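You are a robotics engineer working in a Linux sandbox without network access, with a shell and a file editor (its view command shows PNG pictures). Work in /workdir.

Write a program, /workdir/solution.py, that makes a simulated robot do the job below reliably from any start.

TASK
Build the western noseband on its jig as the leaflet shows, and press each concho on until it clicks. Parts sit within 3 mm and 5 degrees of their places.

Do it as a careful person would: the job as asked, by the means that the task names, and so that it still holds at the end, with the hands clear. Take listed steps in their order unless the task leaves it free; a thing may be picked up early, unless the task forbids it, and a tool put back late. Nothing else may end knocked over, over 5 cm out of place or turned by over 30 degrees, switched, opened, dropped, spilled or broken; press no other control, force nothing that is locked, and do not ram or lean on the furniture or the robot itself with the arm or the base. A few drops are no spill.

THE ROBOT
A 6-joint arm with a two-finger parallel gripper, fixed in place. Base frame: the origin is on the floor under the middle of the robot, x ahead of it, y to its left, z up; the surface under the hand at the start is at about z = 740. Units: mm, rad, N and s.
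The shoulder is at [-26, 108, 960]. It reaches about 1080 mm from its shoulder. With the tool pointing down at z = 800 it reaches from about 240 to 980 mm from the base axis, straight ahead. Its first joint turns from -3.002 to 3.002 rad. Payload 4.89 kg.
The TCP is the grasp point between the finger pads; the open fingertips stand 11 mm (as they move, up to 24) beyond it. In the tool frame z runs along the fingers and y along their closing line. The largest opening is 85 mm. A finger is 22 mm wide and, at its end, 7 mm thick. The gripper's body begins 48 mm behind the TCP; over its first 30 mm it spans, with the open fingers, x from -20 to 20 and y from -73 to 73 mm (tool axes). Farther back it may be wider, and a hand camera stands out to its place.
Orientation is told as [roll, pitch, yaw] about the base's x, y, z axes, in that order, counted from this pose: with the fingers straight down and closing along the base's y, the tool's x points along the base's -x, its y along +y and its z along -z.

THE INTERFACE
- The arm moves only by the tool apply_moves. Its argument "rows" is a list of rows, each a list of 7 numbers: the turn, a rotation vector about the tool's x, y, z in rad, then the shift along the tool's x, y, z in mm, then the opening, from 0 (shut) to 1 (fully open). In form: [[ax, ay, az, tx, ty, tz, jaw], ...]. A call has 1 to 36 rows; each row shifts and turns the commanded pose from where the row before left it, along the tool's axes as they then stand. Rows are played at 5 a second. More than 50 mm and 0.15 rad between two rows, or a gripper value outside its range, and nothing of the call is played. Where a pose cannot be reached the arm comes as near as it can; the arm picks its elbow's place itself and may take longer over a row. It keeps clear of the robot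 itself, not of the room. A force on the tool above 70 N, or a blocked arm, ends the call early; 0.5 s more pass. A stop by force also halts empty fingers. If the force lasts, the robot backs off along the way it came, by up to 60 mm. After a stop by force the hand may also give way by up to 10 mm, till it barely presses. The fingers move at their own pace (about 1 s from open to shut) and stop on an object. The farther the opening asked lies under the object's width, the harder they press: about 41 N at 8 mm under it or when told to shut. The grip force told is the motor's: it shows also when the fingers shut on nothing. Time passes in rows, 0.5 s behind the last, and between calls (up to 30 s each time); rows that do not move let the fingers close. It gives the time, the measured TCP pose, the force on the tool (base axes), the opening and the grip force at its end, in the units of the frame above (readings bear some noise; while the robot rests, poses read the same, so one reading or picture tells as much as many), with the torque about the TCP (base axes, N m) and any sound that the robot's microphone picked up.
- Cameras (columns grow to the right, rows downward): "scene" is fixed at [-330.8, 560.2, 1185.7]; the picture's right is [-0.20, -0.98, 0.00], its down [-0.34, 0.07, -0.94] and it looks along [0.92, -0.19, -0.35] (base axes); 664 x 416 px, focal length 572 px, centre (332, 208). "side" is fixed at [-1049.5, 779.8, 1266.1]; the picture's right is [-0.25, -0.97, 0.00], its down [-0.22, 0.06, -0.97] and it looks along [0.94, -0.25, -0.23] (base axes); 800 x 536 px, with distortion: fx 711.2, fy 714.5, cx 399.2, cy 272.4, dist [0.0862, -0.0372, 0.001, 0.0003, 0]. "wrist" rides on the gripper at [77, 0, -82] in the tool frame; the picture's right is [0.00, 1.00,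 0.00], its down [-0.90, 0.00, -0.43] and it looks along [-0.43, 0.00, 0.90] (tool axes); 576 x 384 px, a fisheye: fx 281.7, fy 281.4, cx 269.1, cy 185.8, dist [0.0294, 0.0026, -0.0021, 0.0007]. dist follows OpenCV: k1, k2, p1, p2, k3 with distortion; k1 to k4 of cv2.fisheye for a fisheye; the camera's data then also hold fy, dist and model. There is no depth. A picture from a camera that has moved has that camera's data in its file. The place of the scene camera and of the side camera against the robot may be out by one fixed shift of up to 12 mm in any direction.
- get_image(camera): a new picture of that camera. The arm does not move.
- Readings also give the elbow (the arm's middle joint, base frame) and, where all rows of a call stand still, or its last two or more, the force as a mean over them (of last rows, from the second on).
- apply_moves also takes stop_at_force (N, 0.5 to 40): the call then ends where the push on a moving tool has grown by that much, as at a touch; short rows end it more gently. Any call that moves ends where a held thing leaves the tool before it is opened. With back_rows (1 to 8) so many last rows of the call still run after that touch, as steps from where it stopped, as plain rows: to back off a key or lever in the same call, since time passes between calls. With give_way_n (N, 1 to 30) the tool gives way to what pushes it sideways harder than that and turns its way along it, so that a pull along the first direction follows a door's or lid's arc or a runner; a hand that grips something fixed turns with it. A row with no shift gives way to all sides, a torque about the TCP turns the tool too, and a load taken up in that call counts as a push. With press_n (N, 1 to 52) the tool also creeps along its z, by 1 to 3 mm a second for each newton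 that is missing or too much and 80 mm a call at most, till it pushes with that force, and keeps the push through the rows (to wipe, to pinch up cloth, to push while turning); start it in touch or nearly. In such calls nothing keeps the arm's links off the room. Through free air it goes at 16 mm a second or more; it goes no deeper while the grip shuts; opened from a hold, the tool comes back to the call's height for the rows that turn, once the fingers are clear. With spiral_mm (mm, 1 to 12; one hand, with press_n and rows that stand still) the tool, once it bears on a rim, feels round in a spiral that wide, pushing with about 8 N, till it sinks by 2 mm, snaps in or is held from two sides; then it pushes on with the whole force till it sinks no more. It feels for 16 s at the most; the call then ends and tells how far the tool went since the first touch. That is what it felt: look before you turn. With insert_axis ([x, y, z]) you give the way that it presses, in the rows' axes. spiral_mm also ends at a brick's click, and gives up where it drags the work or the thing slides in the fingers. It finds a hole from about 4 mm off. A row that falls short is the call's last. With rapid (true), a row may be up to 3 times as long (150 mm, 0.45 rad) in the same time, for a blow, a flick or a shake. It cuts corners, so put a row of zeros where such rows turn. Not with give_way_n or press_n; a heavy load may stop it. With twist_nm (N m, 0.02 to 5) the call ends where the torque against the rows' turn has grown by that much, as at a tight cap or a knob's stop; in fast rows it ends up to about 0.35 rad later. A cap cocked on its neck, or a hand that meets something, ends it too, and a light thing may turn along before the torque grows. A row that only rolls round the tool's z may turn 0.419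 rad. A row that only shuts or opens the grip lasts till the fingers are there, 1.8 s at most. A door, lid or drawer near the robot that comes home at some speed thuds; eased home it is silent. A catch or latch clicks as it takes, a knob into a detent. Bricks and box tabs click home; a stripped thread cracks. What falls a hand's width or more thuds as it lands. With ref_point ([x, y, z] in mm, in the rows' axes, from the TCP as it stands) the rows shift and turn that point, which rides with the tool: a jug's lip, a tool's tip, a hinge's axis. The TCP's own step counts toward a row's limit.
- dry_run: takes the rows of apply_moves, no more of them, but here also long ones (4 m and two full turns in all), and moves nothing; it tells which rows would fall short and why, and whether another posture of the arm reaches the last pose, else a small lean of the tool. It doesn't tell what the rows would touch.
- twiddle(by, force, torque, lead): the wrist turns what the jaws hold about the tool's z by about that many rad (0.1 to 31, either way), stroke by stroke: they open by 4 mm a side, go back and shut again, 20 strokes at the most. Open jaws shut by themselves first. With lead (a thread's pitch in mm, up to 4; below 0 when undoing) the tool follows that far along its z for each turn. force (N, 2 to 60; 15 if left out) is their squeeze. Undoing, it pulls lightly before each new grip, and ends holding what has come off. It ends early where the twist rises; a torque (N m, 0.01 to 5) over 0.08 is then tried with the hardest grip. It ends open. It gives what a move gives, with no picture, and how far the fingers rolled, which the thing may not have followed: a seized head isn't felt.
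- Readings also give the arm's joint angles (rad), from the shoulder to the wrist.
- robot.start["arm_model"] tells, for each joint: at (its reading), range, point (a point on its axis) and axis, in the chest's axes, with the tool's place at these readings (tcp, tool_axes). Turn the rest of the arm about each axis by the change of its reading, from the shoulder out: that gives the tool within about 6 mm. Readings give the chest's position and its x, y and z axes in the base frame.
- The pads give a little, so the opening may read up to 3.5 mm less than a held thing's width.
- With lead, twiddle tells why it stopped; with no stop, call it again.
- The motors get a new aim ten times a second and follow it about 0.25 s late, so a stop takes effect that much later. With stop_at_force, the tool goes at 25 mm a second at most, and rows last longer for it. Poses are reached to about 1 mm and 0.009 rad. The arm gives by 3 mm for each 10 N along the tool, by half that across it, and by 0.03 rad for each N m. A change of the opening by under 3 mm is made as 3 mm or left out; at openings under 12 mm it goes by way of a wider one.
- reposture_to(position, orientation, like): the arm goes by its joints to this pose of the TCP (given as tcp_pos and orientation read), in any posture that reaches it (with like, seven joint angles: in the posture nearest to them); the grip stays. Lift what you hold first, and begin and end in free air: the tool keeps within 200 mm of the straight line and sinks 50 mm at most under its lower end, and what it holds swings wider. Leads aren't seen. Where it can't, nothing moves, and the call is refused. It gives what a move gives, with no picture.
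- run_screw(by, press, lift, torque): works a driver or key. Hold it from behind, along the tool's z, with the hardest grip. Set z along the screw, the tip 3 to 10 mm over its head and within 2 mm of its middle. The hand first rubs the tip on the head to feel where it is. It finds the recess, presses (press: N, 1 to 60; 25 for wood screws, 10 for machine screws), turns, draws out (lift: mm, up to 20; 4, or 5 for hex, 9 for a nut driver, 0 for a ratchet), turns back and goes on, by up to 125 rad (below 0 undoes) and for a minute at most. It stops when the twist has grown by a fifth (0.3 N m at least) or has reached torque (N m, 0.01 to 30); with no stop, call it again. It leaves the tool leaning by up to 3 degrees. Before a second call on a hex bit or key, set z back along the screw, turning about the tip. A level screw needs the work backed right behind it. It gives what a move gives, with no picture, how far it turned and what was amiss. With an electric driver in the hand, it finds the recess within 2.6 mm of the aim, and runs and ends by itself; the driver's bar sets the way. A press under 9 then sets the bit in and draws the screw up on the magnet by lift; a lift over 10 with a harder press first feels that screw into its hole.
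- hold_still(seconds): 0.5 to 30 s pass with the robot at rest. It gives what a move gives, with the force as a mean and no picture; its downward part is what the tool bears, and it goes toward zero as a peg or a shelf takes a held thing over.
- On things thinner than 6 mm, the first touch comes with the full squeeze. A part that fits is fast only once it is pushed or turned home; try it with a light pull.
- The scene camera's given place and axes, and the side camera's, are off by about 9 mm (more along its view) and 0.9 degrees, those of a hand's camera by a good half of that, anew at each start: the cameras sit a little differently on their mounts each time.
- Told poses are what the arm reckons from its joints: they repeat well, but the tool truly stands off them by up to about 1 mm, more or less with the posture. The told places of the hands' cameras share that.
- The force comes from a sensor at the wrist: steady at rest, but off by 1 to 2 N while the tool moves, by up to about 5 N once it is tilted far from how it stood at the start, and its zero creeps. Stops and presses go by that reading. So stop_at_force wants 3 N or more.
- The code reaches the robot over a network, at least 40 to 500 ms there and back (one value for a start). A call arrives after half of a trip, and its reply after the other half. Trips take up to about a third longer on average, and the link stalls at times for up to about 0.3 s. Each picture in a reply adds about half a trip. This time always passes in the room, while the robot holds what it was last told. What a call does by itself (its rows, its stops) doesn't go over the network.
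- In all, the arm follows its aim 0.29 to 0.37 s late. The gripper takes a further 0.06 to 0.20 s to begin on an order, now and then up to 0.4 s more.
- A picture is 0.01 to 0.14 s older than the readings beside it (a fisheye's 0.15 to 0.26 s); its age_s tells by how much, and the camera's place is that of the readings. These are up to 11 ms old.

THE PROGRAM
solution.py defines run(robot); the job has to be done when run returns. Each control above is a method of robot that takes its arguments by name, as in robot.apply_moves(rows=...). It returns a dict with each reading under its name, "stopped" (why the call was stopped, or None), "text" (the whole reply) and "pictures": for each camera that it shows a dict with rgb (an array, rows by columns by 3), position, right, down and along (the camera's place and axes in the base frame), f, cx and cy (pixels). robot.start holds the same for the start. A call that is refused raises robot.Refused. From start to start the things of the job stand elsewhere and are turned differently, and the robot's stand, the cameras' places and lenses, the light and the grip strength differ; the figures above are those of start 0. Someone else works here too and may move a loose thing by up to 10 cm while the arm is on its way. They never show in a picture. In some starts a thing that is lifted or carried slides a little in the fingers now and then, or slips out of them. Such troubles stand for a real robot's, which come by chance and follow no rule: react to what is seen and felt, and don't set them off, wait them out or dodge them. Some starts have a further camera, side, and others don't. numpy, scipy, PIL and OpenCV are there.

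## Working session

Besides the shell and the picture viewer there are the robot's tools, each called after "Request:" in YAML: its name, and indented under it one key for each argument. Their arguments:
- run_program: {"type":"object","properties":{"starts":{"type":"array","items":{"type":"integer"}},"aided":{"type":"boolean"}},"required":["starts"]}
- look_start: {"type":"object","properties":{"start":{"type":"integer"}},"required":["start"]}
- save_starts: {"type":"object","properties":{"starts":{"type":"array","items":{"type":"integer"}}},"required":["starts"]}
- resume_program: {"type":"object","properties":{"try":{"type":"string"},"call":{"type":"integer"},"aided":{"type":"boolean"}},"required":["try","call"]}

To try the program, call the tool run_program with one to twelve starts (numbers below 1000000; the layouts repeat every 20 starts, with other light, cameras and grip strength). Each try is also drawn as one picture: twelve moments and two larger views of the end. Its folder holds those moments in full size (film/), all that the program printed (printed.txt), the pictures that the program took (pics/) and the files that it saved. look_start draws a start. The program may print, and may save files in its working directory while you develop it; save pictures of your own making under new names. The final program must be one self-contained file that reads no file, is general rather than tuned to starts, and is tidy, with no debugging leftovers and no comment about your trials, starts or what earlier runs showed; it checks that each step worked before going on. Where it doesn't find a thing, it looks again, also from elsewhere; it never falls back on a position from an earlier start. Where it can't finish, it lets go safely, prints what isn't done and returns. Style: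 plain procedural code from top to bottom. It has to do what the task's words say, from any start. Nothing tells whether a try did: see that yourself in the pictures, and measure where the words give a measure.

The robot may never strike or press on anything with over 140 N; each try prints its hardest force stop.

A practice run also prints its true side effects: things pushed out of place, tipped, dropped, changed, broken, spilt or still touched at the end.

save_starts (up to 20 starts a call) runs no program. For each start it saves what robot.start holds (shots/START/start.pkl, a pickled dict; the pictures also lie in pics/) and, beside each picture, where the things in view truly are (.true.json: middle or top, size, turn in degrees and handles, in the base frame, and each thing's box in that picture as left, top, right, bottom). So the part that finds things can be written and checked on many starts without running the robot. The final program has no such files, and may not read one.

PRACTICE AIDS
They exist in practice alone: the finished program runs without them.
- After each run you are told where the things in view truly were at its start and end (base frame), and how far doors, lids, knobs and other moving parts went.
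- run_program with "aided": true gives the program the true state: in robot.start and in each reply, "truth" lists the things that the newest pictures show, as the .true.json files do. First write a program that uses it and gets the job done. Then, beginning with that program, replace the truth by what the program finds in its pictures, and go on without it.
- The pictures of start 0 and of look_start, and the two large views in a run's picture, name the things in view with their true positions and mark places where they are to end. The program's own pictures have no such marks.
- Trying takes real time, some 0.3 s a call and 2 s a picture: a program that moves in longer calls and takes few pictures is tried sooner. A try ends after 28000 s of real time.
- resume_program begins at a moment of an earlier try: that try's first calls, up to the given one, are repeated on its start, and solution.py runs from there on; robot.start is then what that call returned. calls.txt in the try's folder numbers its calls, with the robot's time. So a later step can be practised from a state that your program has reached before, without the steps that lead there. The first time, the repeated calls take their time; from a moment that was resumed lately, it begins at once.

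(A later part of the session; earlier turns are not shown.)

```bash
cd /workdir; cat src/a_head.py src/b_shapes.py src/c_arm.py
```

```text
"""Builds the western noseband on its jig, guided by the hand camera and by touch.

Lengths are in mm and angles in rad. A pose is a pair (position, rotation matrix) in the base frame.
A part's own frame has its origin under its hole, x along the noseband and z up.
"""
from collections import namedtuple
from types import SimpleNamespace

import cv2
import numpy as np
from scipy.interpolate import CubicSpline
from scipy.ndimage import map_coordinates
from scipy.optimize import least_squares
from scipy.spatial.transform import Rotation

UP = np.array([0.0, 0.0, 1.0])
BENCH_Z = 740.0
BOARD, STAND, JIG_HEIGHT = 9.0, 17.5, 20.0
POCKETS = (-112, -60, 0, 60, 112)
POST_LYING, FALLEN = np.radians(109), np.radians(25)
FULL_OPEN = 85.0

# The leaflet's steps: the part, its place along the jig and the height of its underside over the jig's top.
Step = namedtuple("Step", "name along height")
STEPS = [Step(name, along, height) for name, places, height in (
    ("post", POCKETS, -3), ("black strap", [0], 0), ("tan strap", [0], 3),
    ("diamond", [0], 6), ("black rosette", [-60, 60], 6),
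    ("dee clip", [-112, 112], 6), ("natural rosette", [0], 9), ("red rosette", [-60, 60], 9),
    ("star concho", [0], 12), ("silver concho", [-60, 60], 12), ("brass concho", [-112, 112], 12),
) for along in places]


class Mishap(Exception):
    """Something went wrong that another attempt may put right."""


class Trouble(Exception):
    """The job cannot go on."""


# ---------------------------------------------------------------- geometry

def turn_z(angle):
    return Rotation.from_euler("z", angle).as_matrix()


def wrap(angle, period=2 * np.pi):
    return (angle + period / 2) % period - period / 2


def yaw_of(rot):
    return np.arctan2(rot[1, 0], rot[0, 0])


def flat(angle):
    return np.array([np.cos(angle), np.sin(angle), 0.0])


def compose(pose, inner):
    return pose[0] + pose[1] @ inner[0], pose[1] @ inner[1]


def relative(pose, frame):
    return (pose[0] - frame[0]) @ frame[1], frame[1].T @ pose[1]


def lean_of(rot):
    return np.arccos(np.clip(rot[2, 2], -1, 1))


def lean_way(rot):
    return np.arctan2(rot[1, 2], rot[0, 2])


def swing(direction):
    """The least rotation that takes the vertical to a direction."""
    axis = np.cross(UP, direction)
    return Rotation.from_rotvec(axis / (np.linalg.norm(axis) + 1e-12) * np.arccos(np.clip(direction[2], -1, 1))).as_matrix()


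def tilted(lean, toward):
    return Rotation.from_rotvec(lean * flat(toward + np.pi / 2)).as_matrix()


def twist_of(rot):
    return yaw_of(swing(rot[:, 2]).T @ rot)


def nearest_yaw(yaw, period, wanted):
    return wanted + wrap(yaw - wanted, period) if period else wanted


def apart(one, other):
    return np.linalg.norm(one[:2] - other[:2])


def level_grid(centre, reach, pitch):
    steps = np.arange(-reach, reach, pitch)
    return np.stack(np.broadcast_arrays(centre[0] + steps, centre[1] + steps[:, None], centre[2]), -1)


# ---------------------------------------------------------------- shapes of the parts

def circle(radius, x=0.0, lobes=0, depth=0.0):
    angle = np.linspace(0, 2 * np.pi, 360, endpoint=False)
    radii = radius - depth * (1 - np.abs(np.cos(lobes * (angle - np.pi / 2) / 2)))
    return np.stack([x + radii * np.cos(angle), radii * np.sin(angle)], 1)


def box(x0, x1, half_width):
    return np.array([[x0, -half_width], [x1, -half_width], [x1, half_width], [x0, half_width]], float)


def star(rays, tip, valley):
    angle = np.pi / 2 + np.arange(2 * rays) * np.pi / rays
    return np.tile([tip, valley], rays)[:, None] * np.stack([np.cos(angle), np.sin(angle)], 1)


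def strap(inset):
    half_width = CubicSpline([0, 30, 60, 90, 110, 119], [37.1, 35.2, 29.7, 22.1, 16.8, 15.1], bc_type="clamped")
    x = np.linspace(0, 119, 35)
    corner = np.linspace(np.pi / 2, 0, 8)
    quarter = np.vstack([np.stack([x, half_width(x) - inset * np.hypot(1, half_width(x, 1))], 1),
                         [124.5, 7.1] + (8 - inset) * np.stack([np.cos(corner), np.sin(corner)], 1)])
    half = np.vstack([quarter[::-1], quarter[1:] * [-1, 1]])
    return np.vstack([half, -half])


def rim(outline, z, face=1, wall=1, step=1.5):
    """Points along a closed outline: place, tangent and the normals of the two faces that meet there."""
    closed = np.vstack([outline, outline[:1]])
    length = np.r_[0, np.cumsum(np.linalg.norm(np.diff(closed, axis=0), axis=1))]
    marks = np.linspace(0, length[-1], max(16, int(length[-1] / step)), endpoint=False) + step / 2
    at = lambda s: np.stack([np.interp(s % length[-1], length, closed[:, k]) for k in (0, 1)] + [z + 0 * s], 1)
    tangent = at(marks + 0.3) - at(marks - 0.3)
    tangent /= np.linalg.norm(tangent, axis=1, keepdims=True)
    return np.stack([at(marks), tangent, 0 * tangent + face * UP, wall * np.cross(tangent, UP)], 1)


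def slab(outline, height, step=1.5):
    return [rim(outline, height, step=step), rim(outline, 0, face=-1, step=step)]


def leather(outline, step):
    """Only the silhouette of a piece of leather shows, as its top and its cut edge have one colour."""
    top, bottom = slab(outline, 3, step)
    top[:, 2] = top[:, 3] = 0.35 * UP - top[:, 3]
    return [top, bottom]


def marks(z, *outlines, step=1.0):
    return [rim(outline, z, wall=0, step=step) for outline in outlines]


def part(colour, outline, height, edges, width, period, across=np.pi / 2, grip_x=0.0):
    """period: turn after which it looks the same; across, width, grip_x: the line along which it is gripped."""
    return SimpleNamespace(colour=colour, outline=outline, size=np.linalg.norm(outline, axis=1).max(), height=height,
                           edges=np.vstack(edges), width=width, period=period, across=across, grip_x=grip_x)


def strap_part(colour, inset, stitches=()):
    holes = [circle(3, x) for x in POCKETS]
    edges = leather(strap(inset), 2) + marks(3, *holes) + marks(3, *map(strap, stitches), step=4)
    return part(colour, strap(inset), 3, edges, 74.2 - 2 * inset, np.pi)


def rosette(colour, radius):
    outline = circle(radius, lobes=18, depth=radius / 10.5)
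    edges = leather(outline, 0.8) + marks(3, circle(3), step=0.6)
    return part(colour, outline, 3, edges, 2 * radius, np.pi / 9, across=None)


def concho(colour, radius, face, pattern, period):
    edges = [rim(circle(radius), 5.5), rim(circle(radius), 0, face=-1), rim(circle(2.6), 0, face=-1, wall=0, step=0.3)]
    edges += marks(8, circle(face), pattern, step=0.8)
    return part(colour, circle(radius), 8, edges, 2 * radius, period, across=None)


RHOMBUS = np.array([[34.9, 0], [0, 28.7], [-34.9, 0], [0, -28.7]])
DEE_BLOCK = box(-13.5, 22.5, 11.5)
DEE_RING = np.vstack([[[21, -14.3]], circle(14.3, 28)[np.r_[270:360:10, 0:91:10]], [[21, 14.3]]])
DEE_GAP = np.vstack([[[23, -11.3]], circle(11.3, 28)[np.r_[270:360:10, 0:91:10]], [[23, 11.3]]])
DEE_BOW = np.vstack([DEE_RING, DEE_GAP[::-1]])
JIG_TOP = box(-143.3, 143.3, 50.3)
PARTS = {
    "jig": part("white", np.vstack([JIG_TOP, JIG_TOP[:1], strap(-2), strap(-2)[:1]]), 0, marks(0, JIG_TOP, step=4), 104, np.pi),
    "post": part("brass", circle(8), 3, [rim(circle(8), 3.2, step=0.8), rim(circle(8), 0.6, face=-1, step=0.8)],
                 5, 0, across=None),
    "black strap": strap_part("black", 0),
    "tan strap": strap_part("tan", 1.5, stitches=(4.4, 5.8)),
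    "diamond": part("teal", RHOMBUS, 3, leather(RHOMBUS, 1) + marks(3, circle(3), step=0.6), 44.3, np.pi,
                    across=np.arctan2(34.9, 28.7)),
    "black rosette": rosette("black", 21),
    "red rosette": rosette("red", 17),
    "natural rosette": rosette("wood", 20),
    "dee clip": part("grey", np.vstack([DEE_BLOCK[:2], DEE_BOW, DEE_BLOCK[2:]]), 6,
                     slab(DEE_BLOCK, 6, 1) + marks(6, circle(3), step=0.6) + marks(3, DEE_BOW),
                     23, 2 * np.pi, grip_x=2.0),
    "star concho": concho("grey", 15.7, 13.1, star(5, 12.9, 5.4), 2 * np.pi / 5),
    "silver concho": concho("grey", 12.2, 9.7, star(12, 9.5, 6.7), np.pi / 6),
    "brass concho": concho("brass", 9.3, 6.9, circle(4.7), 0),
}
EMPTY_JIG = np.vstack([PARTS["jig"].edges] + marks(0, *[circle(8.25, x) for x in POCKETS], step=2))


def lathe(*profile):
    return np.vstack([np.c_[circle(radius)[::20], np.full(18, z)] for radius, z in profile])


FLANGE, SHANK = lathe((8, 0), (8, 3)), lathe((2.5, 3), (2.5, 17), (1.2, 20))


def solids_of(name):
    """The convex pieces of a post or a concho, and the height of its middle."""
    radius = PARTS[name].size
    return ((FLANGE, SHANK), 6) if name == "post" else ([lathe((radius, 0), (radius, 5.5), (radius - 2.5, 8))], 4)


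def post_edges(viewpoint):
    """The flange's rims and the shank's silhouette, as seen from a point in the post's frame."""
    sight = (viewpoint - 10 * UP) / np.linalg.norm(viewpoint - 10 * UP)
    side = np.cross(UP, sight) / (np.hypot(*sight[:2]) + 1e-9)
    top = np.cross(sight, side)
    shank = [[way * 2.4 * side + z * UP, UP, sight, sight] for z in np.arange(3.5, 18, 0.6) for way in (1, -1)]
    tip = [[19 * UP + 1.6 * (np.cos(a) * side + np.sin(a) * top), np.cos(a) * top - np.sin(a) * side, sight, sight]
           for a in np.linspace(0.2, np.pi - 0.2, 10)]
    return np.vstack([PARTS["post"].edges, shank, tip])


def edges_of(name):
    return post_edges if name == "post" else PARTS[name].edges


# ---------------------------------------------------------------- the arm

HAND_DOWN = np.diag([-1.0, 1.0, -1.0])
arm = SimpleNamespace()


def pointing(yaw, pitch=0.0):
    """The tool's axes when it faces along yaw, its camera behind it. Pitch swings the fingers toward the camera."""
    return Rotation.from_euler("yz", [pitch, yaw]).as_matrix() @ HAND_DOWN


def heading(position):
    return np.arctan2(position[1] - arm.pivot[1], position[0] - arm.pivot[0])


def attitude(position, rot):
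    """The tool's lean, as two angles in its own level axes, and its yaw within the range of the wrist."""
    yaw = nearest_yaw(twist_of(rot @ HAND_DOWN), 2 * np.pi, heading(position) - 0.2)
    return np.r_[Rotation.from_matrix(turn_z(-yaw) @ rot @ HAND_DOWN).as_rotvec()[:2], yaw]


def measured():
    rot = Rotation.from_euler("xyz", arm.reading["orientation"]).as_matrix() @ HAND_DOWN
    return np.array(arm.reading["tcp_pos"], float) + arm.bias, rot


def rows_to(position, rot, step):
    start, end = attitude(arm.position, arm.rot), attitude(position, rot)
    count = int(np.ceil(max(np.linalg.norm(position - arm.position) / step, np.linalg.norm(end - start) / 0.13, 1)))
    rows, before = [], arm.rot
    for *lean, yaw in np.linspace(start, end, count + 1)[1:]:
        after = turn_z(yaw) @ Rotation.from_rotvec([*lean, 0]).as_matrix() @ HAND_DOWN
        turn, shift = Rotation.from_matrix(before.T @ after).as_rotvec(), (position - arm.position) / count @ before
        rows.append(np.r_[turn, shift, arm.opening / FULL_OPEN].tolist())
        before = after
    return rows


def move(position=None, rot=None, opening=None, step=40.0, rest=0, touch=None):
    """Moves in a straight line; what is left out stays as it is. Tells whether a touch of that force ended the move."""
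    start = arm.position
    position, rot = start if position is None else position, arm.rot if rot is None else rot
    arm.opening = arm.opening if opening is None else min(opening, FULL_OPEN)
    rows = rows_to(position, rot, step) + rest * [[0.0] * 6 + [arm.opening / FULL_OPEN]]
    for first in range(0, len(rows), 36):
        arm.reading = arm.robot.apply_moves(rows=rows[first:first + 36], **({"stop_at_force": touch} if touch else {}))
        arm.clicked |= any(sound in arm.reading["text"] for sound in ("snap", "click"))
        if arm.reading["stopped"]:
            break
    stopped = arm.reading["stopped"] or ""
    arm.position, arm.rot = position, rot
    if touch and "force" in stopped:
        way = (position - start) / np.linalg.norm(position - start)
        arm.position = start + way * (way @ (measured()[0] - start))
    elif stopped:
        arm.position, arm.rot = measured()
    if arm.load and ("left the tool" in stopped or arm.reading["gripper_width"] < 2):
        arm.load, arm.lost = [], arm.position
        raise Mishap("the part slipped out of the fingers")
    if "left the tool" in stopped:
        return move(position, rot, opening, step, rest, touch)
    if stopped and not touch:
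        raise Mishap("the arm was stopped: " + stopped)
    return bool(stopped)


def feel_down(position, step, force, slack):
    """Sinks toward a place until something is felt. A touch more than slack above it is tried again, a little harder.

    Returns how far above the place the tool stays, or None if it felt nothing.
    """
    for push in (force, force + 2):
        if not move(position, step=step, rest=1, touch=push):
            return None
        short = measured()[0][2] - position[2]
        note("felt", short, arm.reading["force"])
        if short < slack:
            break
    return short


def settle(position, tolerance=0.4, tries=3):
    """Nudges the tool until it reads the wanted place."""
    for _ in range(tries):
        miss = position - measured()[0]
        if np.linalg.norm(miss * [1, 1, 0.5]) < tolerance:
            return
        arm.position = position - 0.8 * miss
        move(position, rest=1)


def reachable(position, rot):
    return "fall short" not in arm.robot.dry_run(rows=rows_to(position, rot, 100.0))["text"]


def look():
    """A picture from the hand camera. Its pose also shows whether the arm fell short of where it was sent."""
    data = arm.robot.get_image(camera="wrist")["pictures"]["wrist"]
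    pic = read_picture(data, arm.reading["gripper_width"], arm.load)
    position, rot = tool_pose(pic)
    arm.bias = arm.bias + 0.3 * (position - measured()[0])
    shift, turn = position - arm.position, Rotation.from_matrix(rot @ arm.rot.T)
    share = 1.0 if np.linalg.norm(shift) > 4.5 or turn.magnitude() > 0.018 else 0.15
    if share == 1: note("resync", shift, turn.magnitude() * 1000)
    arm.position, arm.rot = arm.position + share * shift, Rotation.from_rotvec(share * turn.as_rotvec()).as_matrix() @ arm.rot
    return pic


def wake(robot):
    arm.robot, arm.reading, arm.bias = robot, robot.start, np.zeros(3)
    arm.pivot = np.array(robot.start["arm_model"]["point"][0][:2])
    arm.position, arm.rot = measured()
    arm.opening, arm.load, arm.lost, arm.clicked = FULL_OPEN, [], None, False
    eye.error, eye.cast = np.zeros(6), None
```

```bash
cd /workdir; cat src/d_vision.py
```

```text
# ---------------------------------------------------------------- the hand camera

# Log ratios of red and of blue to green, after white balance.
SWATCHES = [("bench", -0.22, -0.09), ("bench", -0.32, -0.10), ("wood", 0.13, -0.25), ("wood", 0.19, -0.38),
            ("wood", 0.24, -0.28), ("wood", 0.32, -0.38), ("tan", 0.65, -0.56), ("tan", 0.50, -0.40),
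            ("red", 1.10, -0.10), ("red", 0.55, -0.03), ("teal", -0.90, 0.03), ("grey", -0.01, 0.03),
            ("grey", 0.08, 0.0), ("brass", 0.19, -0.66), ("brass", 0.30, -1.10), ("brass", 0.02, -0.45)]

MOUNT = np.array([77.0, 0.0, -82.0]), Rotation.from_euler("zy", [90, -25.5], degrees=True).as_matrix()
eye = SimpleNamespace()


def finger_reach(opening):
    """How far the fingertips stand beyond the TCP."""
    return np.sqrt(57.15 ** 2 - (opening / 2 - 6) ** 2) - 33.15


def read_picture(data, opening, load=()):
    axes = Rotation.from_matrix(np.stack([data["right"], data["down"], data["along"]], 1)).as_matrix()
    rgb = data["rgb"].astype(np.float32)
    soft = cv2.GaussianBlur(rgb, (0, 0), 0.8)
    red, green, blue = cv2.split(soft)
    contrast = cv2.merge([soft.mean(2), 1.5 * (red - green), blue - green])
    pic = SimpleNamespace(told=(np.array(data["position"], float), axes), opening=opening, load=load, rgb=soft, colours=None,
                          contrast=contrast / (0.5 + cv2.GaussianBlur(soft.mean(2), (0, 0), 6)[..., None] / 200),
                          focal=np.array([data["f"], data.get("fy", data["f"])]),
                          centre=np.array([data["cx"], data["cy"]]), dist=np.array(data["dist"], float))
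    return pic


def camera_pose(pic, error=None):
    error = eye.error if error is None else error
    position, axes = pic.told
    return position + axes @ error[:3], axes @ Rotation.from_rotvec(error[3:]).as_matrix()


def tool_pose(pic):
    rot = pic.told[1] @ MOUNT[1].T
    return pic.told[0] - rot @ MOUNT[0], rot


def project(pic, points, error=None):
    position, axes = camera_pose(pic, error)
    local = (points - position) @ axes
    radius = np.hypot(local[..., 0], local[..., 1]) + 1e-9
    angle = np.arctan2(radius, local[..., 2])
    bent = angle * np.polyval([*pic.dist[::-1], 1], np.minimum(angle, 1.4) ** 2)
    return pic.centre + pic.focal * local[..., :2] * (bent / radius)[..., None]


def clear_view(pic, past_load=True):
    """Mask of the pixels that the hand, and what it holds, leave free."""
    mask = np.zeros(pic.rgb.shape[:2], np.uint8)
    cv2.circle(mask, tuple(pic.centre.astype(int).tolist()), int(1.05 * pic.focal[0]), 1, -1)
    position, rot = tool_pose(pic)
    tip, pad = finger_reach(pic.opening), pic.opening / 2
    finger = [(12.5, pad - 0.7, pad + 9, tip + 0.7), (12.5, pad - 0.7, pad + 18, tip - 38)]
    knuckle = [(20, pad + 1, pad + 40, tip - 33), (20, 2, 75, -56), (38, 0, 75, -66)]
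    hand = [position + np.array([[sx * x, sy * y, z] for x, *ys, z in solid for y in ys for sx in (1, -1)]) @ rot.T
            for solid in (finger, knuckle) for sy in (1, -1)]
    for points in hand + [position + load @ rot.T for load in pic.load if past_load]:
        points = np.vstack([points, (points[:, None] + points[None]).reshape(-1, 3) / 2])
        cv2.fillConvexPoly(mask, cv2.convexHull(project(pic, points).round().astype(np.int32)), 0)
    mask[:2] = mask[-2:] = mask[:, :2] = mask[:, -2:] = 0
    return mask


def chroma(rgb):
    logs = np.log(rgb + 3)
    return logs[..., [0, 2]] - logs[..., 1:2], logs.mean(-1)


def balance_white(pics, centre):
    """The bench, the largest green area round centre, tells the colour cast of the light."""
    grid = level_grid(centre, 330, 6.0)
    rgb = np.vstack([sample(pic.rgb, project(pic, grid))[steepness(pic, grid) > 0.6] for pic in pics])
    ratios = chroma(rgb[rgb[:, 1] > 40])[0]
    green = np.median(ratios[ratios[:, 0] <= np.percentile(ratios[:, 0], 25)], 0)
    for _ in range(4):
        green = np.median(ratios[np.linalg.norm(ratios - green, axis=1) < 0.08], 0)
    eye.cast = green - SWATCHES[0][1:]


def colour_map(pic, colour):
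    """Which pixels of a picture show a colour."""
    if pic.colours is None:
        ratios, level = chroma(pic.rgb)
        nearest = np.argmin([((ratios - eye.cast - swatch[1:]) ** 2).sum(-1) for swatch in SWATCHES], 0)
        masks = {name: np.isin(nearest, [k for k, swatch in enumerate(SWATCHES) if swatch[0] == name])
                 for name in {swatch[0] for swatch in SWATCHES}}
        glare = masks["grey"] & (pic.rgb[..., 0] > 215) & (ratios[..., 1] < min(eye.cast[1], 0) / 2 - 0.11)
        masks["wood"], masks["grey"] = masks["wood"] | glare, masks["grey"] & ~glare
        free = clear_view(pic) > 0
        level -= np.median(np.r_[level[masks["bench"] & free] + 0.75, level[masks["wood"] & free] + 0.4, 5.0])
        pic.colours = dict(masks, white=masks["grey"] & (level > -0.55), black=masks["grey"] & (level < -0.95),
                           ground=masks["bench"] | masks["wood"])
    return pic.colours[colour].astype(np.float32)


def sample(image, pixels):
    return cv2.remap(image, pixels.astype(np.float32), None, cv2.INTER_LINEAR)


def steepness(pic, grid):
    """The sine of the angle at which a picture looks down on each spot, or zero where it does not show it."""
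    sight = camera_pose(pic)[0] - grid
    return sight[..., 2] / np.linalg.norm(sight, axis=-1) * sample(clear_view(pic), project(pic, grid))


def plan_view(pics, colours, grid):
    """Maps of colours on a level grid, each spot from the picture that sees it most steeply, and of what was seen."""
    best, maps = np.full(grid.shape[:2], 0.45), np.zeros((len(colours) + 1, *grid.shape[:2]), np.float32)
    for pic in pics:
        pixels, steep = project(pic, grid), steepness(pic, grid)
        layers = [sample(colour_map(pic, colour), pixels) for colour in colours] + [np.ones_like(maps[0])]
        maps, best = np.where(steep > best, layers, maps), np.maximum(best, steep)
    return maps


def peaks(scores, grid, centre, reach, gap):
    """Indices of the best spots within reach of centre, at least a gap apart, the best first."""
    scores = np.where(np.abs(grid - centre).max(-1) > reach, 0, scores)
    found = []
    while scores.max() > 0.25 and len(found) < 10:
        found.append(np.unravel_index(scores.argmax(), scores.shape))
        scores[np.linalg.norm(grid - grid[found[-1]], axis=-1) < gap] = 0
    return found


def spot_disc(name, pics, centre, reach):
    """Like spot, for a round part that has nearly the colour of the boards: it goes by the edge alone."""
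    shape = PARTS[name]
    grid = level_grid(centre, reach + shape.size, 1.5)
    offsets = np.arange(-18, 19) * 1.5
    offsets = offsets + 1j * offsets[:, None]
    ring = np.exp(-0.5 * ((abs(offsets) - 0.96 * shape.size) / 1.2) ** 2)
    ring = ring / ring.sum() * np.exp(2j * np.angle(offsets))
    best = np.zeros(grid.shape[:2])
    for pic in pics:
        pixels = project(pic, grid)
        down, right = np.gradient(sample(pic.contrast, pixels), axis=(0, 1))
        edge = ((right + 1j * down) ** 2).sum(-1) * (steepness(pic, grid) > 0.6)
        edge /= abs(edge) + 4
        fit = cv2.filter2D(edge.real, -1, ring.real) + cv2.filter2D(edge.imag, -1, ring.imag)
        best = np.maximum(best, fit * cv2.blur(sample(colour_map(pic, "wood"), pixels), (17, 17)))
    return [(best[index], (grid[index] - shape.height * UP, np.eye(3)))
            for index in peaks(best, grid, centre, reach, shape.size + 8)]


def spot(name, pics, centre, reach, on_ground=True):
    """Rough poses of a kind of part with its top at the height of centre, as (score, pose), the best first.

    on_ground: only what has bench or board all round it counts.
    """
    shape = PARTS[name]
    if shape.colour == "wood":
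        return spot_disc(name, pics, centre, reach)
    pitch = max(1.0, shape.size / 35, min(reach / 200, shape.size / 6))
    grid = level_grid(centre, reach + shape.size, pitch)
    own, ground, seen = plan_view(pics, (shape.colour, "ground"), grid)
    half = int(shape.size / pitch) + 7
    yaws = [0.0] if shape.across is None else np.arange(0, shape.period, max(7 / shape.size, 0.06))
    scores = []
    for yaw in yaws:
        body = np.zeros((2 * half + 1,) * 2, np.uint8)
        corners = (16 * (half + shape.outline @ turn_z(yaw)[:2, :2].T / pitch)).astype(np.int32)
        hull = cv2.fillConvexPoly(body.copy(), cv2.convexHull(corners), 1, shift=4)
        cv2.fillPoly(body, [corners], 1, shift=4)
        gap = cv2.distanceTransform(1 - hull, cv2.DIST_L2, 5)
        score = 1.0
        for image, kernel in ((own, body), (ground if on_ground else seen - own, (gap > 1.5) & (gap < 4.5))):
            kernel = (kernel / kernel.sum()).astype(np.float32)
            share, known = (cv2.filter2D(layer, -1, kernel, borderType=cv2.BORDER_CONSTANT) for layer in (image, seen))
            score = score * share / np.maximum(known, 0.8)
        scores.append(score)
    best, which = np.max(scores, 0), np.argmax(scores, 0)
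    return [(best[index], (grid[index] - shape.height * UP, turn_z(yaws[which[index]])))
            for index in peaks(best, grid, centre, reach, shape.size + 8)]


def triangulate(pics, points):
    """Where the lines of sight meet that run from each picture's camera through its point."""
    normal, pull = np.zeros((3, 3)), np.zeros(3)
    for pic, point in zip(pics, points):
        sight = point - camera_pose(pic)[0]
        across = np.eye(3) - np.outer(sight, sight) / (sight @ sight)
        normal, pull = normal + across, pull + across @ point
    return np.linalg.solve(normal, pull)


def spot_tumbled(name, pics, centre):
    """Rough poses of a post or a concho near centre, whether it stands, leans or lies, the best first."""
    solids, middle = solids_of(name)
    grid = np.vstack([level_grid(centre + z * UP, 17, 1.0) for z in range(-16, 26)])
    leans = ((0, 1), (0.4, 6), (0.75, 12)) + (((1.3, 14), (1.9, 18)) if name == "post" else ((np.pi / 2, 18),))
    rots = [tilted(lean, toward) for lean, count in leans for toward in np.arange(count) * 2 * np.pi / count]
    scores = np.zeros((len(rots), *grid.shape[:2]))
    for pic in pics:
        focus = project(pic, centre)
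        crop = lambda image: cv2.getRectSubPix(image, (281, 281), tuple(focus.tolist()))
        shine = np.maximum(colour_map(pic, PARTS[name].colour), 0.5 * colour_map(pic, "white"))
        shine, pixels = crop(shine * clear_view(pic)), project(pic, grid) - focus + 140
        for score, rot in zip(scores, rots):
            body = np.zeros((91, 91), np.uint8)
            for solid in solids:
                corners = project(pic, centre + (solid - middle * UP) @ rot.T) - focus + 45
                cv2.fillConvexPoly(body, cv2.convexHull((16 * corners).astype(np.int32)), 1, shift=4)
            ring = cv2.dilate(body, np.ones((11, 11))) - body
            score += sample(cv2.filter2D(shine, -1, body / body.sum() - ring / ring.sum()), pixels)
    scores = scores.reshape(len(rots), -1)
    sides = [np.eye(3)] if name == "post" else [np.eye(3), tilted(np.pi, 0)]
    return [(grid.reshape(-1, 3)[scores[k].argmax()] - middle * (rots[k] @ side)[:, 2], rots[k] @ side)
            for k in dict.fromkeys([*np.argsort(-scores.max(1))[:3], 0]) if k == 0 or scores[k].max() > 0.25 * len(pics)
            for side in sides]


def colour_share(pic, name, pose):
    """How much of a part's top face, where it would be seen, has the part's colour."""
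    shape = PARTS[name]
    points = np.vstack([np.c_[shape.outline * scale, np.full(len(shape.outline), shape.height)] for scale in (0.5, 0.8)])
    points = np.vstack([points, SHANK * [0.3, 0.3, 0.8]]) if name == "post" else points
    pixels = project(pic, pose[0] + points @ pose[1].T)[None]
    shown = sample(clear_view(pic, False), pixels)
    return (shown * sample(colour_map(pic, shape.colour), pixels)).sum() / max(shown.sum(), 1)


def edges_in(pic, edges, pose, error=None):
    """Where a model's edges fall in a picture: pixels, normals there, and which edges face the camera."""
    position, rot = pose
    viewpoint = (camera_pose(pic, error)[0] - position) @ rot
    if callable(edges):
        edges = edges(viewpoint)
    sight = viewpoint - edges[:, 0]
    sight /= np.linalg.norm(sight, axis=1, keepdims=True)
    facing = np.maximum((sight * edges[:, 2]).sum(1), (sight * edges[:, 3]).sum(1)) > 0.15
    pixels, ahead = project(pic, position + np.stack([edges[:, 0], edges[:, 0] + 0.1 * edges[:, 1]]) @ rot.T, error)
    along = (ahead - pixels) / (np.linalg.norm(ahead - pixels, axis=1, keepdims=True) + 1e-9)
    return pixels, along[:, ::-1] * [1, -1], facing


def edge_candidates(pic, pixels, normals, span):
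    """The strongest colour edges across each model point: their offsets in pixels and strengths from 0 to 1."""
    offsets = np.arange(-span, span + 0.1, 0.5)
    at = (pixels[:, None] + normals[:, None] * offsets[:, None]).astype(np.float32)
    profile = cv2.remap(pic.contrast, at, None, cv2.INTER_CUBIC, borderMode=cv2.BORDER_REPLICATE)
    slope = np.linalg.norm(profile[:, 2:] - profile[:, :-2], axis=-1)
    left, middle, right = slope[:, :-2], slope[:, 1:-1], slope[:, 2:]
    crests = np.where((middle > left) & (middle >= right), middle, 0)
    places = offsets[2:-2] + 0.25 * (right - left) / np.maximum(2 * middle - left - right, 1e-6)
    order = np.argsort(-crests, 1)[:, :5]
    crests = np.take_along_axis(crests, order, 1)
    return np.take_along_axis(places, order, 1), crests ** 2 / (crests ** 2 + 5.0 ** 2)


def match_edges(pics, masks, outline_at, spread):
    """Finds the parameters, within about their spread of zero, that lay a model's edges on those in the pictures.

    outline_at(pic, parameters) gives what edges_in gives. Returns the parameters and, for each
    picture, the share of the model's edges that were found.
    """
    free = np.diag(spread)[:, np.asarray(spread) > 0]
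    state = np.zeros(free.shape[1])
    for wide in (True, False, False):
        slopes, places, strengths, owner = [], [], [], []
        for k, (pic, mask) in enumerate(zip(pics, masks)):
            pixels, normals, shown = outline_at(pic, free @ state)
            shown &= map_coordinates(mask, pixels.T[::-1], order=0) > 0
            if not shown.any():
                continue
            moved = [outline_at(pic, free @ (state + step))[0] - pixels for step in 0.01 * np.eye(len(state))]
            slopes.append(np.einsum("kij,ij->ik", moved, normals)[shown] / 0.01)
            span = np.clip(2.2 * np.linalg.norm(slopes[-1], axis=1).max(), 5, 40) if wide else 4
            place, strength = edge_candidates(pic, pixels[shown], normals[shown], span)
            places.append(place), strengths.append(strength), owner.append(np.full(len(place), k))
        if not slopes:
            return free @ state, np.zeros(len(pics))
        slopes, places, strengths, owner = map(np.concatenate, (slopes, places, strengths, owner))

        def agree(trials, blur):
            misses = places - (trials @ slopes.T)[..., None]
            weights = strengths * np.exp(-0.5 * (misses / blur) ** 2)
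            pick = weights.argmax(-1)[..., None]
            return np.take_along_axis(weights, pick, -1)[..., 0], np.take_along_axis(misses, pick, -1)[..., 0]

        trials, blurs = np.zeros((1, len(state))), [1.0, 0.8, 0.7]
        if wide:
            coarse = max(1.5, 0.4 * np.linalg.norm(slopes, axis=1).mean())
            trials = np.vstack([trials, 0.8 * np.random.default_rng(0).normal(size=(300, len(state)))])
            trials = trials[np.r_[0, np.argsort(-agree(trials, coarse)[0].sum(1))[:15]]]
            blurs = np.geomspace(coarse, 0.8, 10)
        for blur in blurs:
            weights, misses = agree(trials, blur)
            normal = np.einsum("ti,ij,ik->tjk", weights, slopes, slopes, optimize=True) + 4 * np.eye(len(state))
            pull = (weights * misses) @ slopes - 4 * (state + trials)
            trials = trials + np.linalg.solve(normal, pull[..., None])[..., 0]
        weights = agree(trials, 0.8)[0]
        best = (weights.sum(1) - 2 * ((state + trials) ** 2).sum(1)).argmax()
        state = state + trials[best]
    return free @ state, np.array([weights[best][owner == k].sum() / max(30, (owner == k).sum()) for k in range(len(pics))])


def shifted(pose, change, axes=np.eye(3)):
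    return pose[0] + axes @ change[:3], Rotation.from_rotvec(axes @ change[3:6]).as_matrix() @ pose[1]


def fit_pose(pics, edges, pose, spread, axes=np.eye(3), past_load=True):
    """Refines a pose; spread tells how far it may be off along and about the given axes."""
    outline_at = lambda pic, change: edges_in(pic, edges, shifted(pose, change, axes))
    change, support = match_edges(pics, [clear_view(pic, past_load) for pic in pics], outline_at, spread)
    return shifted(pose, change, axes), support
```

```bash
cd /workdir; cat src/e_find.py
```

```text
# ---------------------------------------------------------------- finding the jig and the parts

WORK_CENTRE, WORK_REACH = (560.0, 420.0), 520.0
# The yaw, counted from straight away from the base, at which the wrist stays high when the hand lies low.
LOW_YAW = -1.8
job = SimpleNamespace()


def travel(position, rot=None, opening=None, rest=2):
    """Rises clear of everything on the bench, then goes to a place."""
    if arm.position[2] < job.bench + 66:
        move(np.r_[arm.position[:2], job.bench + 70], step=20)
    move(position, rot, opening, rest=rest)


def look_at(point, yaw, height, opening=None):
    """A picture with the tool at a height over the bench, as nearly above a point as the arm reaches."""
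    excess = max(0, apart(point, arm.pivot) - 930 + height / 4)
    travel(np.r_[point[:2], job.bench + height] - excess * flat(heading(point)), pointing(yaw), opening)
    return look()


def sweep(turn=0.0):
    """Pictures of the whole work area from well above it."""
    return [look_at(np.r_[arm.pivot, 0] + radius * flat(bearing), bearing, 200)
            for radius, bearings in ((560, (72, 50, 28, 6)), (780, (8, 26, 44, 62)))
            for bearing in np.radians(bearings) + turn]


def spot_jig(pics):
    found = spot("jig", pics, np.r_[WORK_CENTRE, job.bench + JIG_HEIGHT], WORK_REACH)
    return found[0][1] if found and found[0][0] > 0.55 else None


def calibrate(rough):
    """Finds how the hand camera really sits by looking at the jig from several sides. Returns the jig's pose, or None."""
    views = []
    for turn, pitch, distance in ((0, 0, 150), (-90, 0, 130), (-90, 20, 70), (0, -20, 80), (0, 25, 70),
                                  (90, 0, 80), (90, 0, 140)):
        rot = pointing(heading(rough[0]) + np.radians(turn), np.radians(pitch))
        move(rough[0] - distance * rot[:, 2], rot, rest=2)
        pic = look()
        seen, support = fit_pose([pic], EMPTY_JIG, rough, [9, 9, 8, 0.015, 0.015, 0.04])
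        if support[0] < 0.5:
            return None
        pixels, normals, shown = edges_in(pic, EMPTY_JIG, seen)
        shown &= sample(clear_view(pic), pixels[None])[0] > 0
        views.append((pic, EMPTY_JIG[shown, 0], pixels[shown], normals[shown]))
    jig_at = lambda guess: shifted(rough, np.r_[guess[:3], 0, 0, guess[3]])

    def misses(guess):
        position, rot = jig_at(guess)
        return np.concatenate([((project(pic, position + points @ rot.T, guess[4:]) - pixels) * normals).sum(1)
                               for pic, points, pixels, normals in views])

    guess = least_squares(misses, np.r_[0, 0, 0, 0, eye.error], x_scale="jac", loss="soft_l1").x
    pics = [view[0] for view in views]
    outline_at = lambda pic, change: edges_in(pic, EMPTY_JIG, jig_at(guess + change), (guess + change)[4:])
    change, support = match_edges(pics, [clear_view(pic) for pic in pics], outline_at,
                                  [1.5, 1.5, 1.5, 0.005, 1.5, 1.5, 1.5, 0.008, 0.008, 0.008])
    note("calibration", np.std(misses(guess)), (guess + change)[4:7], support)
    if support.min() < 0.6:
        return None
    eye.error = (guess + change)[4:]
    return jig_at(guess + change)


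def find_front():
    """Turns the jig's frame so that its y axis points away from the side with the label. Tells whether it could."""
    position, rot = job.jig
    rot = rot if rot[:, 1] @ flat(heading(position)) > 0 else rot @ turn_z(np.pi)
    pic = look_at(position - 70 * rot[:, 1], yaw_of(rot) + np.pi / 2, 85)
    if not jig_is_still(pic):
        return False
    along, down = np.meshgrid(np.arange(-120, 121, 1), np.arange(-13, -6))
    level = sample(pic.rgb.mean(2), project(pic, position + np.stack([along, 0 * along - 52, down], -1) @ rot.T))
    lettering = np.abs(level[:, 3:] - level[:, :-3]).mean(0)
    contrast = lettering[abs(along[0, 3:]) < 35].mean() / lettering[abs(along[0, 3:]) > 60].mean()
    note("front", contrast)
    job.jig = position, rot if contrast > 2 else rot @ turn_z(np.pi)
    return True


def survey():
    """Looks over the bench, calibrates the camera and finds the jig."""
    for turn in (0.0, 0.1, -0.1, 0.0):
        job.pics, job.leads = sweep(turn), {}
        balance_white(job.pics, np.r_[WORK_CENTRE, job.bench])
        rough = spot_jig(job.pics)
        job.jig = rough and calibrate(rough)
        if job.jig:
            job.bench = job.jig[0][2] - JIG_HEIGHT
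            if find_front():
                return
    raise Trouble("the jig was not found")


def jig_is_still(pic):
    """Tells whether the jig shows where it is known to stand, and follows it if it has only been nudged."""
    jig, support = fit_pose([pic], PARTS["jig"].edges, job.jig, [1.5, 1.5, 0, 0, 0, 0.008])
    shift, turn = relative(jig, job.jig)
    note("jig", shift, np.degrees(yaw_of(turn)), support)
    if support[0] < 0.55 or abs(shift[0]) > 2.6 or abs(shift[1]) + 112 * abs(yaw_of(turn)) > 2.0:
        return False
    job.jig = compose(job.jig, (0.25 * shift, turn_z(0.25 * yaw_of(turn))))
    return True


def find_jig_again():
    for turn in (None, 0.0, 0.1):
        across = nearest_yaw(yaw_of(job.jig[1]) + np.pi / 2, np.pi, heading(job.jig[0]))
        pics = sweep(turn) if turn is not None else [look_at(job.jig[0] + shift * flat(across), across, 200, FULL_OPEN)
                                                     for shift in (-50, 50)]
        rough = spot_jig(pics)
        if rough:
            rough = rough[0], turn_z(nearest_yaw(yaw_of(rough[1]), np.pi, yaw_of(job.jig[1])))
            pics = [look_at(rough[0] + shift * rough[1][:, 0], across, 130) for shift in (-70, 70)]
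            jig, support = fit_pose(pics, PARTS["jig"].edges, rough, [4, 4, 0, 0, 0, 0.04])
            note("jig again", jig[0], np.degrees(yaw_of(jig[1])), support)
            if support.min() > 0.55:
                job.jig = jig
                return
    raise Trouble("the jig was moved and not found again")


def seat_of(step):
    outward = np.pi if step.name == "dee clip" and step.along < 0 else 0
    return compose(job.jig, (np.array([step.along, 0.0, step.height]), turn_z(outward)))


def is_built_in(name, position):
    """Whether what shows at a place is a part of like colour that already sits on the jig, away from the seat being filled."""
    return any(PARTS[step.name].colour == PARTS[name].colour and apart(seat_of(step)[0], position) < 9
               for step in job.done if step.along != job.step.along)


def candidates(name, pics, centre, reach, on_ground=True):
    """Rough poses of the loose parts of a kind that show in pictures taken from well above."""
    shape = PARTS[name]
    centre = np.r_[centre[:2], job.bench + (BOARD if name == "post" else STAND) + shape.height]
    found = spot(name, pics, centre, reach, on_ground)
    if shape.across is None and shape.colour != "wood" and len(pics) > 1:
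        found += [hit for pic in pics for hit in spot(name, [pic], centre, reach, on_ground)]
    kept = []
    for score, pose in sorted(found, key=lambda hit: -hit[0]):
        if all(apart(pose[0], other[0]) > shape.size + 8 for _, other in kept) and not is_built_in(name, pose[0]):
            kept.append((score, pose))
    note("candidates", name, [(round(float(s), 2), *p[0][:2].astype(int).tolist()) for s, p in kept[:9]])
    return [pose for score, pose in kept[:9] if score > 0.45 * kept[0][0]]


def guesses(name, pics, rough):
    """Poses from which to start fitting a part that should lie level near a rough pose."""
    shape = PARTS[name]
    poses, top = [rough], rough[0] + shape.height * UP
    for _ in range(2):
        hits = [spot(name, [pic], top, 22, on_ground=False)[:1] for pic in pics]
        if not all(hits):
            break
        top = triangulate(pics, [hit[0][1][0] + shape.height * UP for hit in hits])
        poses[1:] = [(top - shape.height * UP, max(hits, key=lambda hit: hit[0][0])[0][1][1] if shape.across else rough[1])]
    return poses


def best_fit(name, pics, starts):
    """The pose that suits the pictures best, and how well it does in the poorer of them."""
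    shape = PARTS[name]
    turn = 0.06 if shape.across else shape.period / 6
    twists = np.arange(3) * shape.period / 3 if shape.period and not shape.across else [0]
    fits = []
    for position, rot in starts:
        for lean in (0.0, min(0.12, 8 / shape.size)) if abs(rot[2, 2]) > 0.999 else (0.12,):
            for twist in twists:
                pose, support = fit_pose(pics, edges_of(name), (position, rot @ turn_z(twist)), [2, 2, 2, lean, lean, turn], rot)
                resting = lean == 0 or (name == "post" and abs(lean_of(pose[1]) - POST_LYING) < 0.1)
                fits.append((support.mean() + 0.08 * resting, support.min(), pose))
    _, support, pose = max(fits, key=lambda fit: fit[0], default=(0, 0, None))
    return pose, support


def locate(name, pics, rough):
    """The pose of a part that shows near a rough pose in two pictures, or None."""
    shape = PARTS[name]
    tumbled = lambda: spot_tumbled(name, pics, rough[0] + solids_of(name)[1] * rough[1][:, 2])
    pose, support = best_fit(name, pics, [rough] + tumbled() if name == "post" else guesses(name, pics, rough))
    if support < 0.5 and "concho" in name:
        pose, support = best_fit(name, pics, [pose] + tumbled())
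    elif support < 0.5 and name != "post":
        top = pose[0] + shape.height * pose[1][:, 2]
        rots = [tilted(lean / max(1, shape.size / 35), toward) @ turn_z(twist_of(pose[1]))
                for lean in (0.25, 0.55) for toward in np.arange(6) * np.pi / 3]
        pose, support = best_fit(name, pics, [pose] + [(top - shape.height * rot[:, 2], rot) for rot in rots])
    colour = pose and max(colour_share(pic, name, pose) for pic in pics)
    note("examine", name, pose and (pose[0], round(np.degrees(twist_of(pose[1])), 1), round(np.degrees(lean_of(pose[1])), 1)), support, colour)
    if support < (0.55 if "rosette" in name else 0.42) or colour < 0.4:
        return None
    if pose[0][2] < job.bench - 4 or is_built_in(name, pose[0]):
        return None
    if name == "post":
        lookalike = guesses("brass concho", pics, (pose[0] + 6 * pose[1][:, 2] - 4 * UP, np.eye(3)))
        if best_fit("brass concho", pics, lookalike)[1] > max(support, 0.52):
            return None
    return pose


def beside(yaw, position):
    """A yaw that gives a second view of a place, on the side that is easier for the wrist."""
    return yaw + np.radians(75) * (1 if wrap(heading(position) - yaw) > 0 else -1)


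def examine(name, rough, yaws):
    """Looks at a part closely along two yaws. Returns its pose, or None if it is not there."""
    shape = PARTS[name]
    height, opening = (130, FULL_OPEN) if shape.size > 100 else (72, max(50, shape.width + 30))
    return locate(name, [look_at(rough[0] - 35 * (name == "post") * flat(yaw), yaw, height, opening) for yaw in yaws], rough)


def leads_round(name, point):
    """Rough poses of a kind of part in new pictures of the surroundings of a point, the nearest first."""
    pics = [look_at(point + shift * flat(heading(point)), heading(point), 190, FULL_OPEN) for shift in (-20, 60)]
    found = candidates(name, pics, point, 170, on_ground=apart(point, job.jig[0]) > 300)
    return sorted(found, key=lambda pose: apart(pose[0], point))[:5]


def leads(name, near):
    """Rough poses worth a close look: those round a place or known from before, then from new looks all over."""
    if near is not None:
        yield from leads_round(name, near)
    for turn in (None, 0.0, 0.1, -0.1):
        if turn is not None:
            move(opening=FULL_OPEN)
            job.pics, job.leads = sweep(turn), {}
        if name not in job.leads:
            job.leads[name] = candidates(name, job.pics, WORK_CENTRE, WORK_REACH, on_ground=not turn)
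            if name == "post":
                job.leads[name].sort(key=lambda pose: -heading(pose[0]))
        known = job.leads[name]
        known[:] = [rough for rough in known if turn or all(apart(rough[0], place) > 18 for place in job.emptied)]
        for rank in range(len(known)):
            rough = known.pop(0)
            yield rough
            if turn is None and rank == 0:
                yield from leads_round(name, rough[0])


def find(step, near=None):
    """The pose of a loose part for a step."""
    for rough in leads(step.name, near):
        yaw = grip_yaw(step, rough)
        pose = examine(step.name, rough, (beside(yaw, rough[0]), yaw))
        if pose:
            job.emptied.append(pose[0])
            return pose
    raise Trouble(f"no {step.name} was found")


def clear_spot():
    """A place on a board or the bench where a part can be set down with the hand lying low beside it."""
    bearings = heading(job.jig[0]) + np.array([-0.3, 0.0, 0.3, 0.6])
    pics = [look_at(np.r_[arm.pivot, 0] + 620 * flat(bearing), bearing, 200, FULL_OPEN) for bearing in bearings]
    grid = level_grid(np.r_[job.jig[0][:2], job.bench + BOARD / 2], 500, 4.0)
    bench, wood, _ = plan_view(pics, ("bench", "wood"), grid) > 0.5
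    for score, pose in spot("natural rosette", pics, np.r_[job.jig[0][:2], job.bench + STAND + 3], 500):
        wood &= (score < 0.55) | (np.linalg.norm(grid - pose[0], axis=-1) > 35)
    room = lambda mask: 4 * cv2.distanceTransform(cv2.medianBlur(mask.astype(np.uint8), 3), cv2.DIST_L2, 5)
    east, north = np.moveaxis(grid[..., :2] - arm.pivot, -1, 0)
    back = np.arctan2(north, east) + LOW_YAW
    cells = (grid[..., :2] - grid[0, 0, :2]) / 4
    under_hand = [sample(room(bench | wood), cells + far / 4 * np.dstack([np.cos(back), np.sin(back)])) for far in (60, 100, 140, 180)]
    score = np.minimum(np.maximum(room(bench), room(wood)), np.min(under_hand, 0) + 10 + 15 * wood)
    score[abs(np.hypot(east, north) - 600) > 90] = 0
    index = np.unravel_index(score.argmax(), score.shape)
    note("clear spot", grid[index], score[index], wood[index])
    return np.r_[grid[index][:2], job.bench + BOARD * wood[index]]
```

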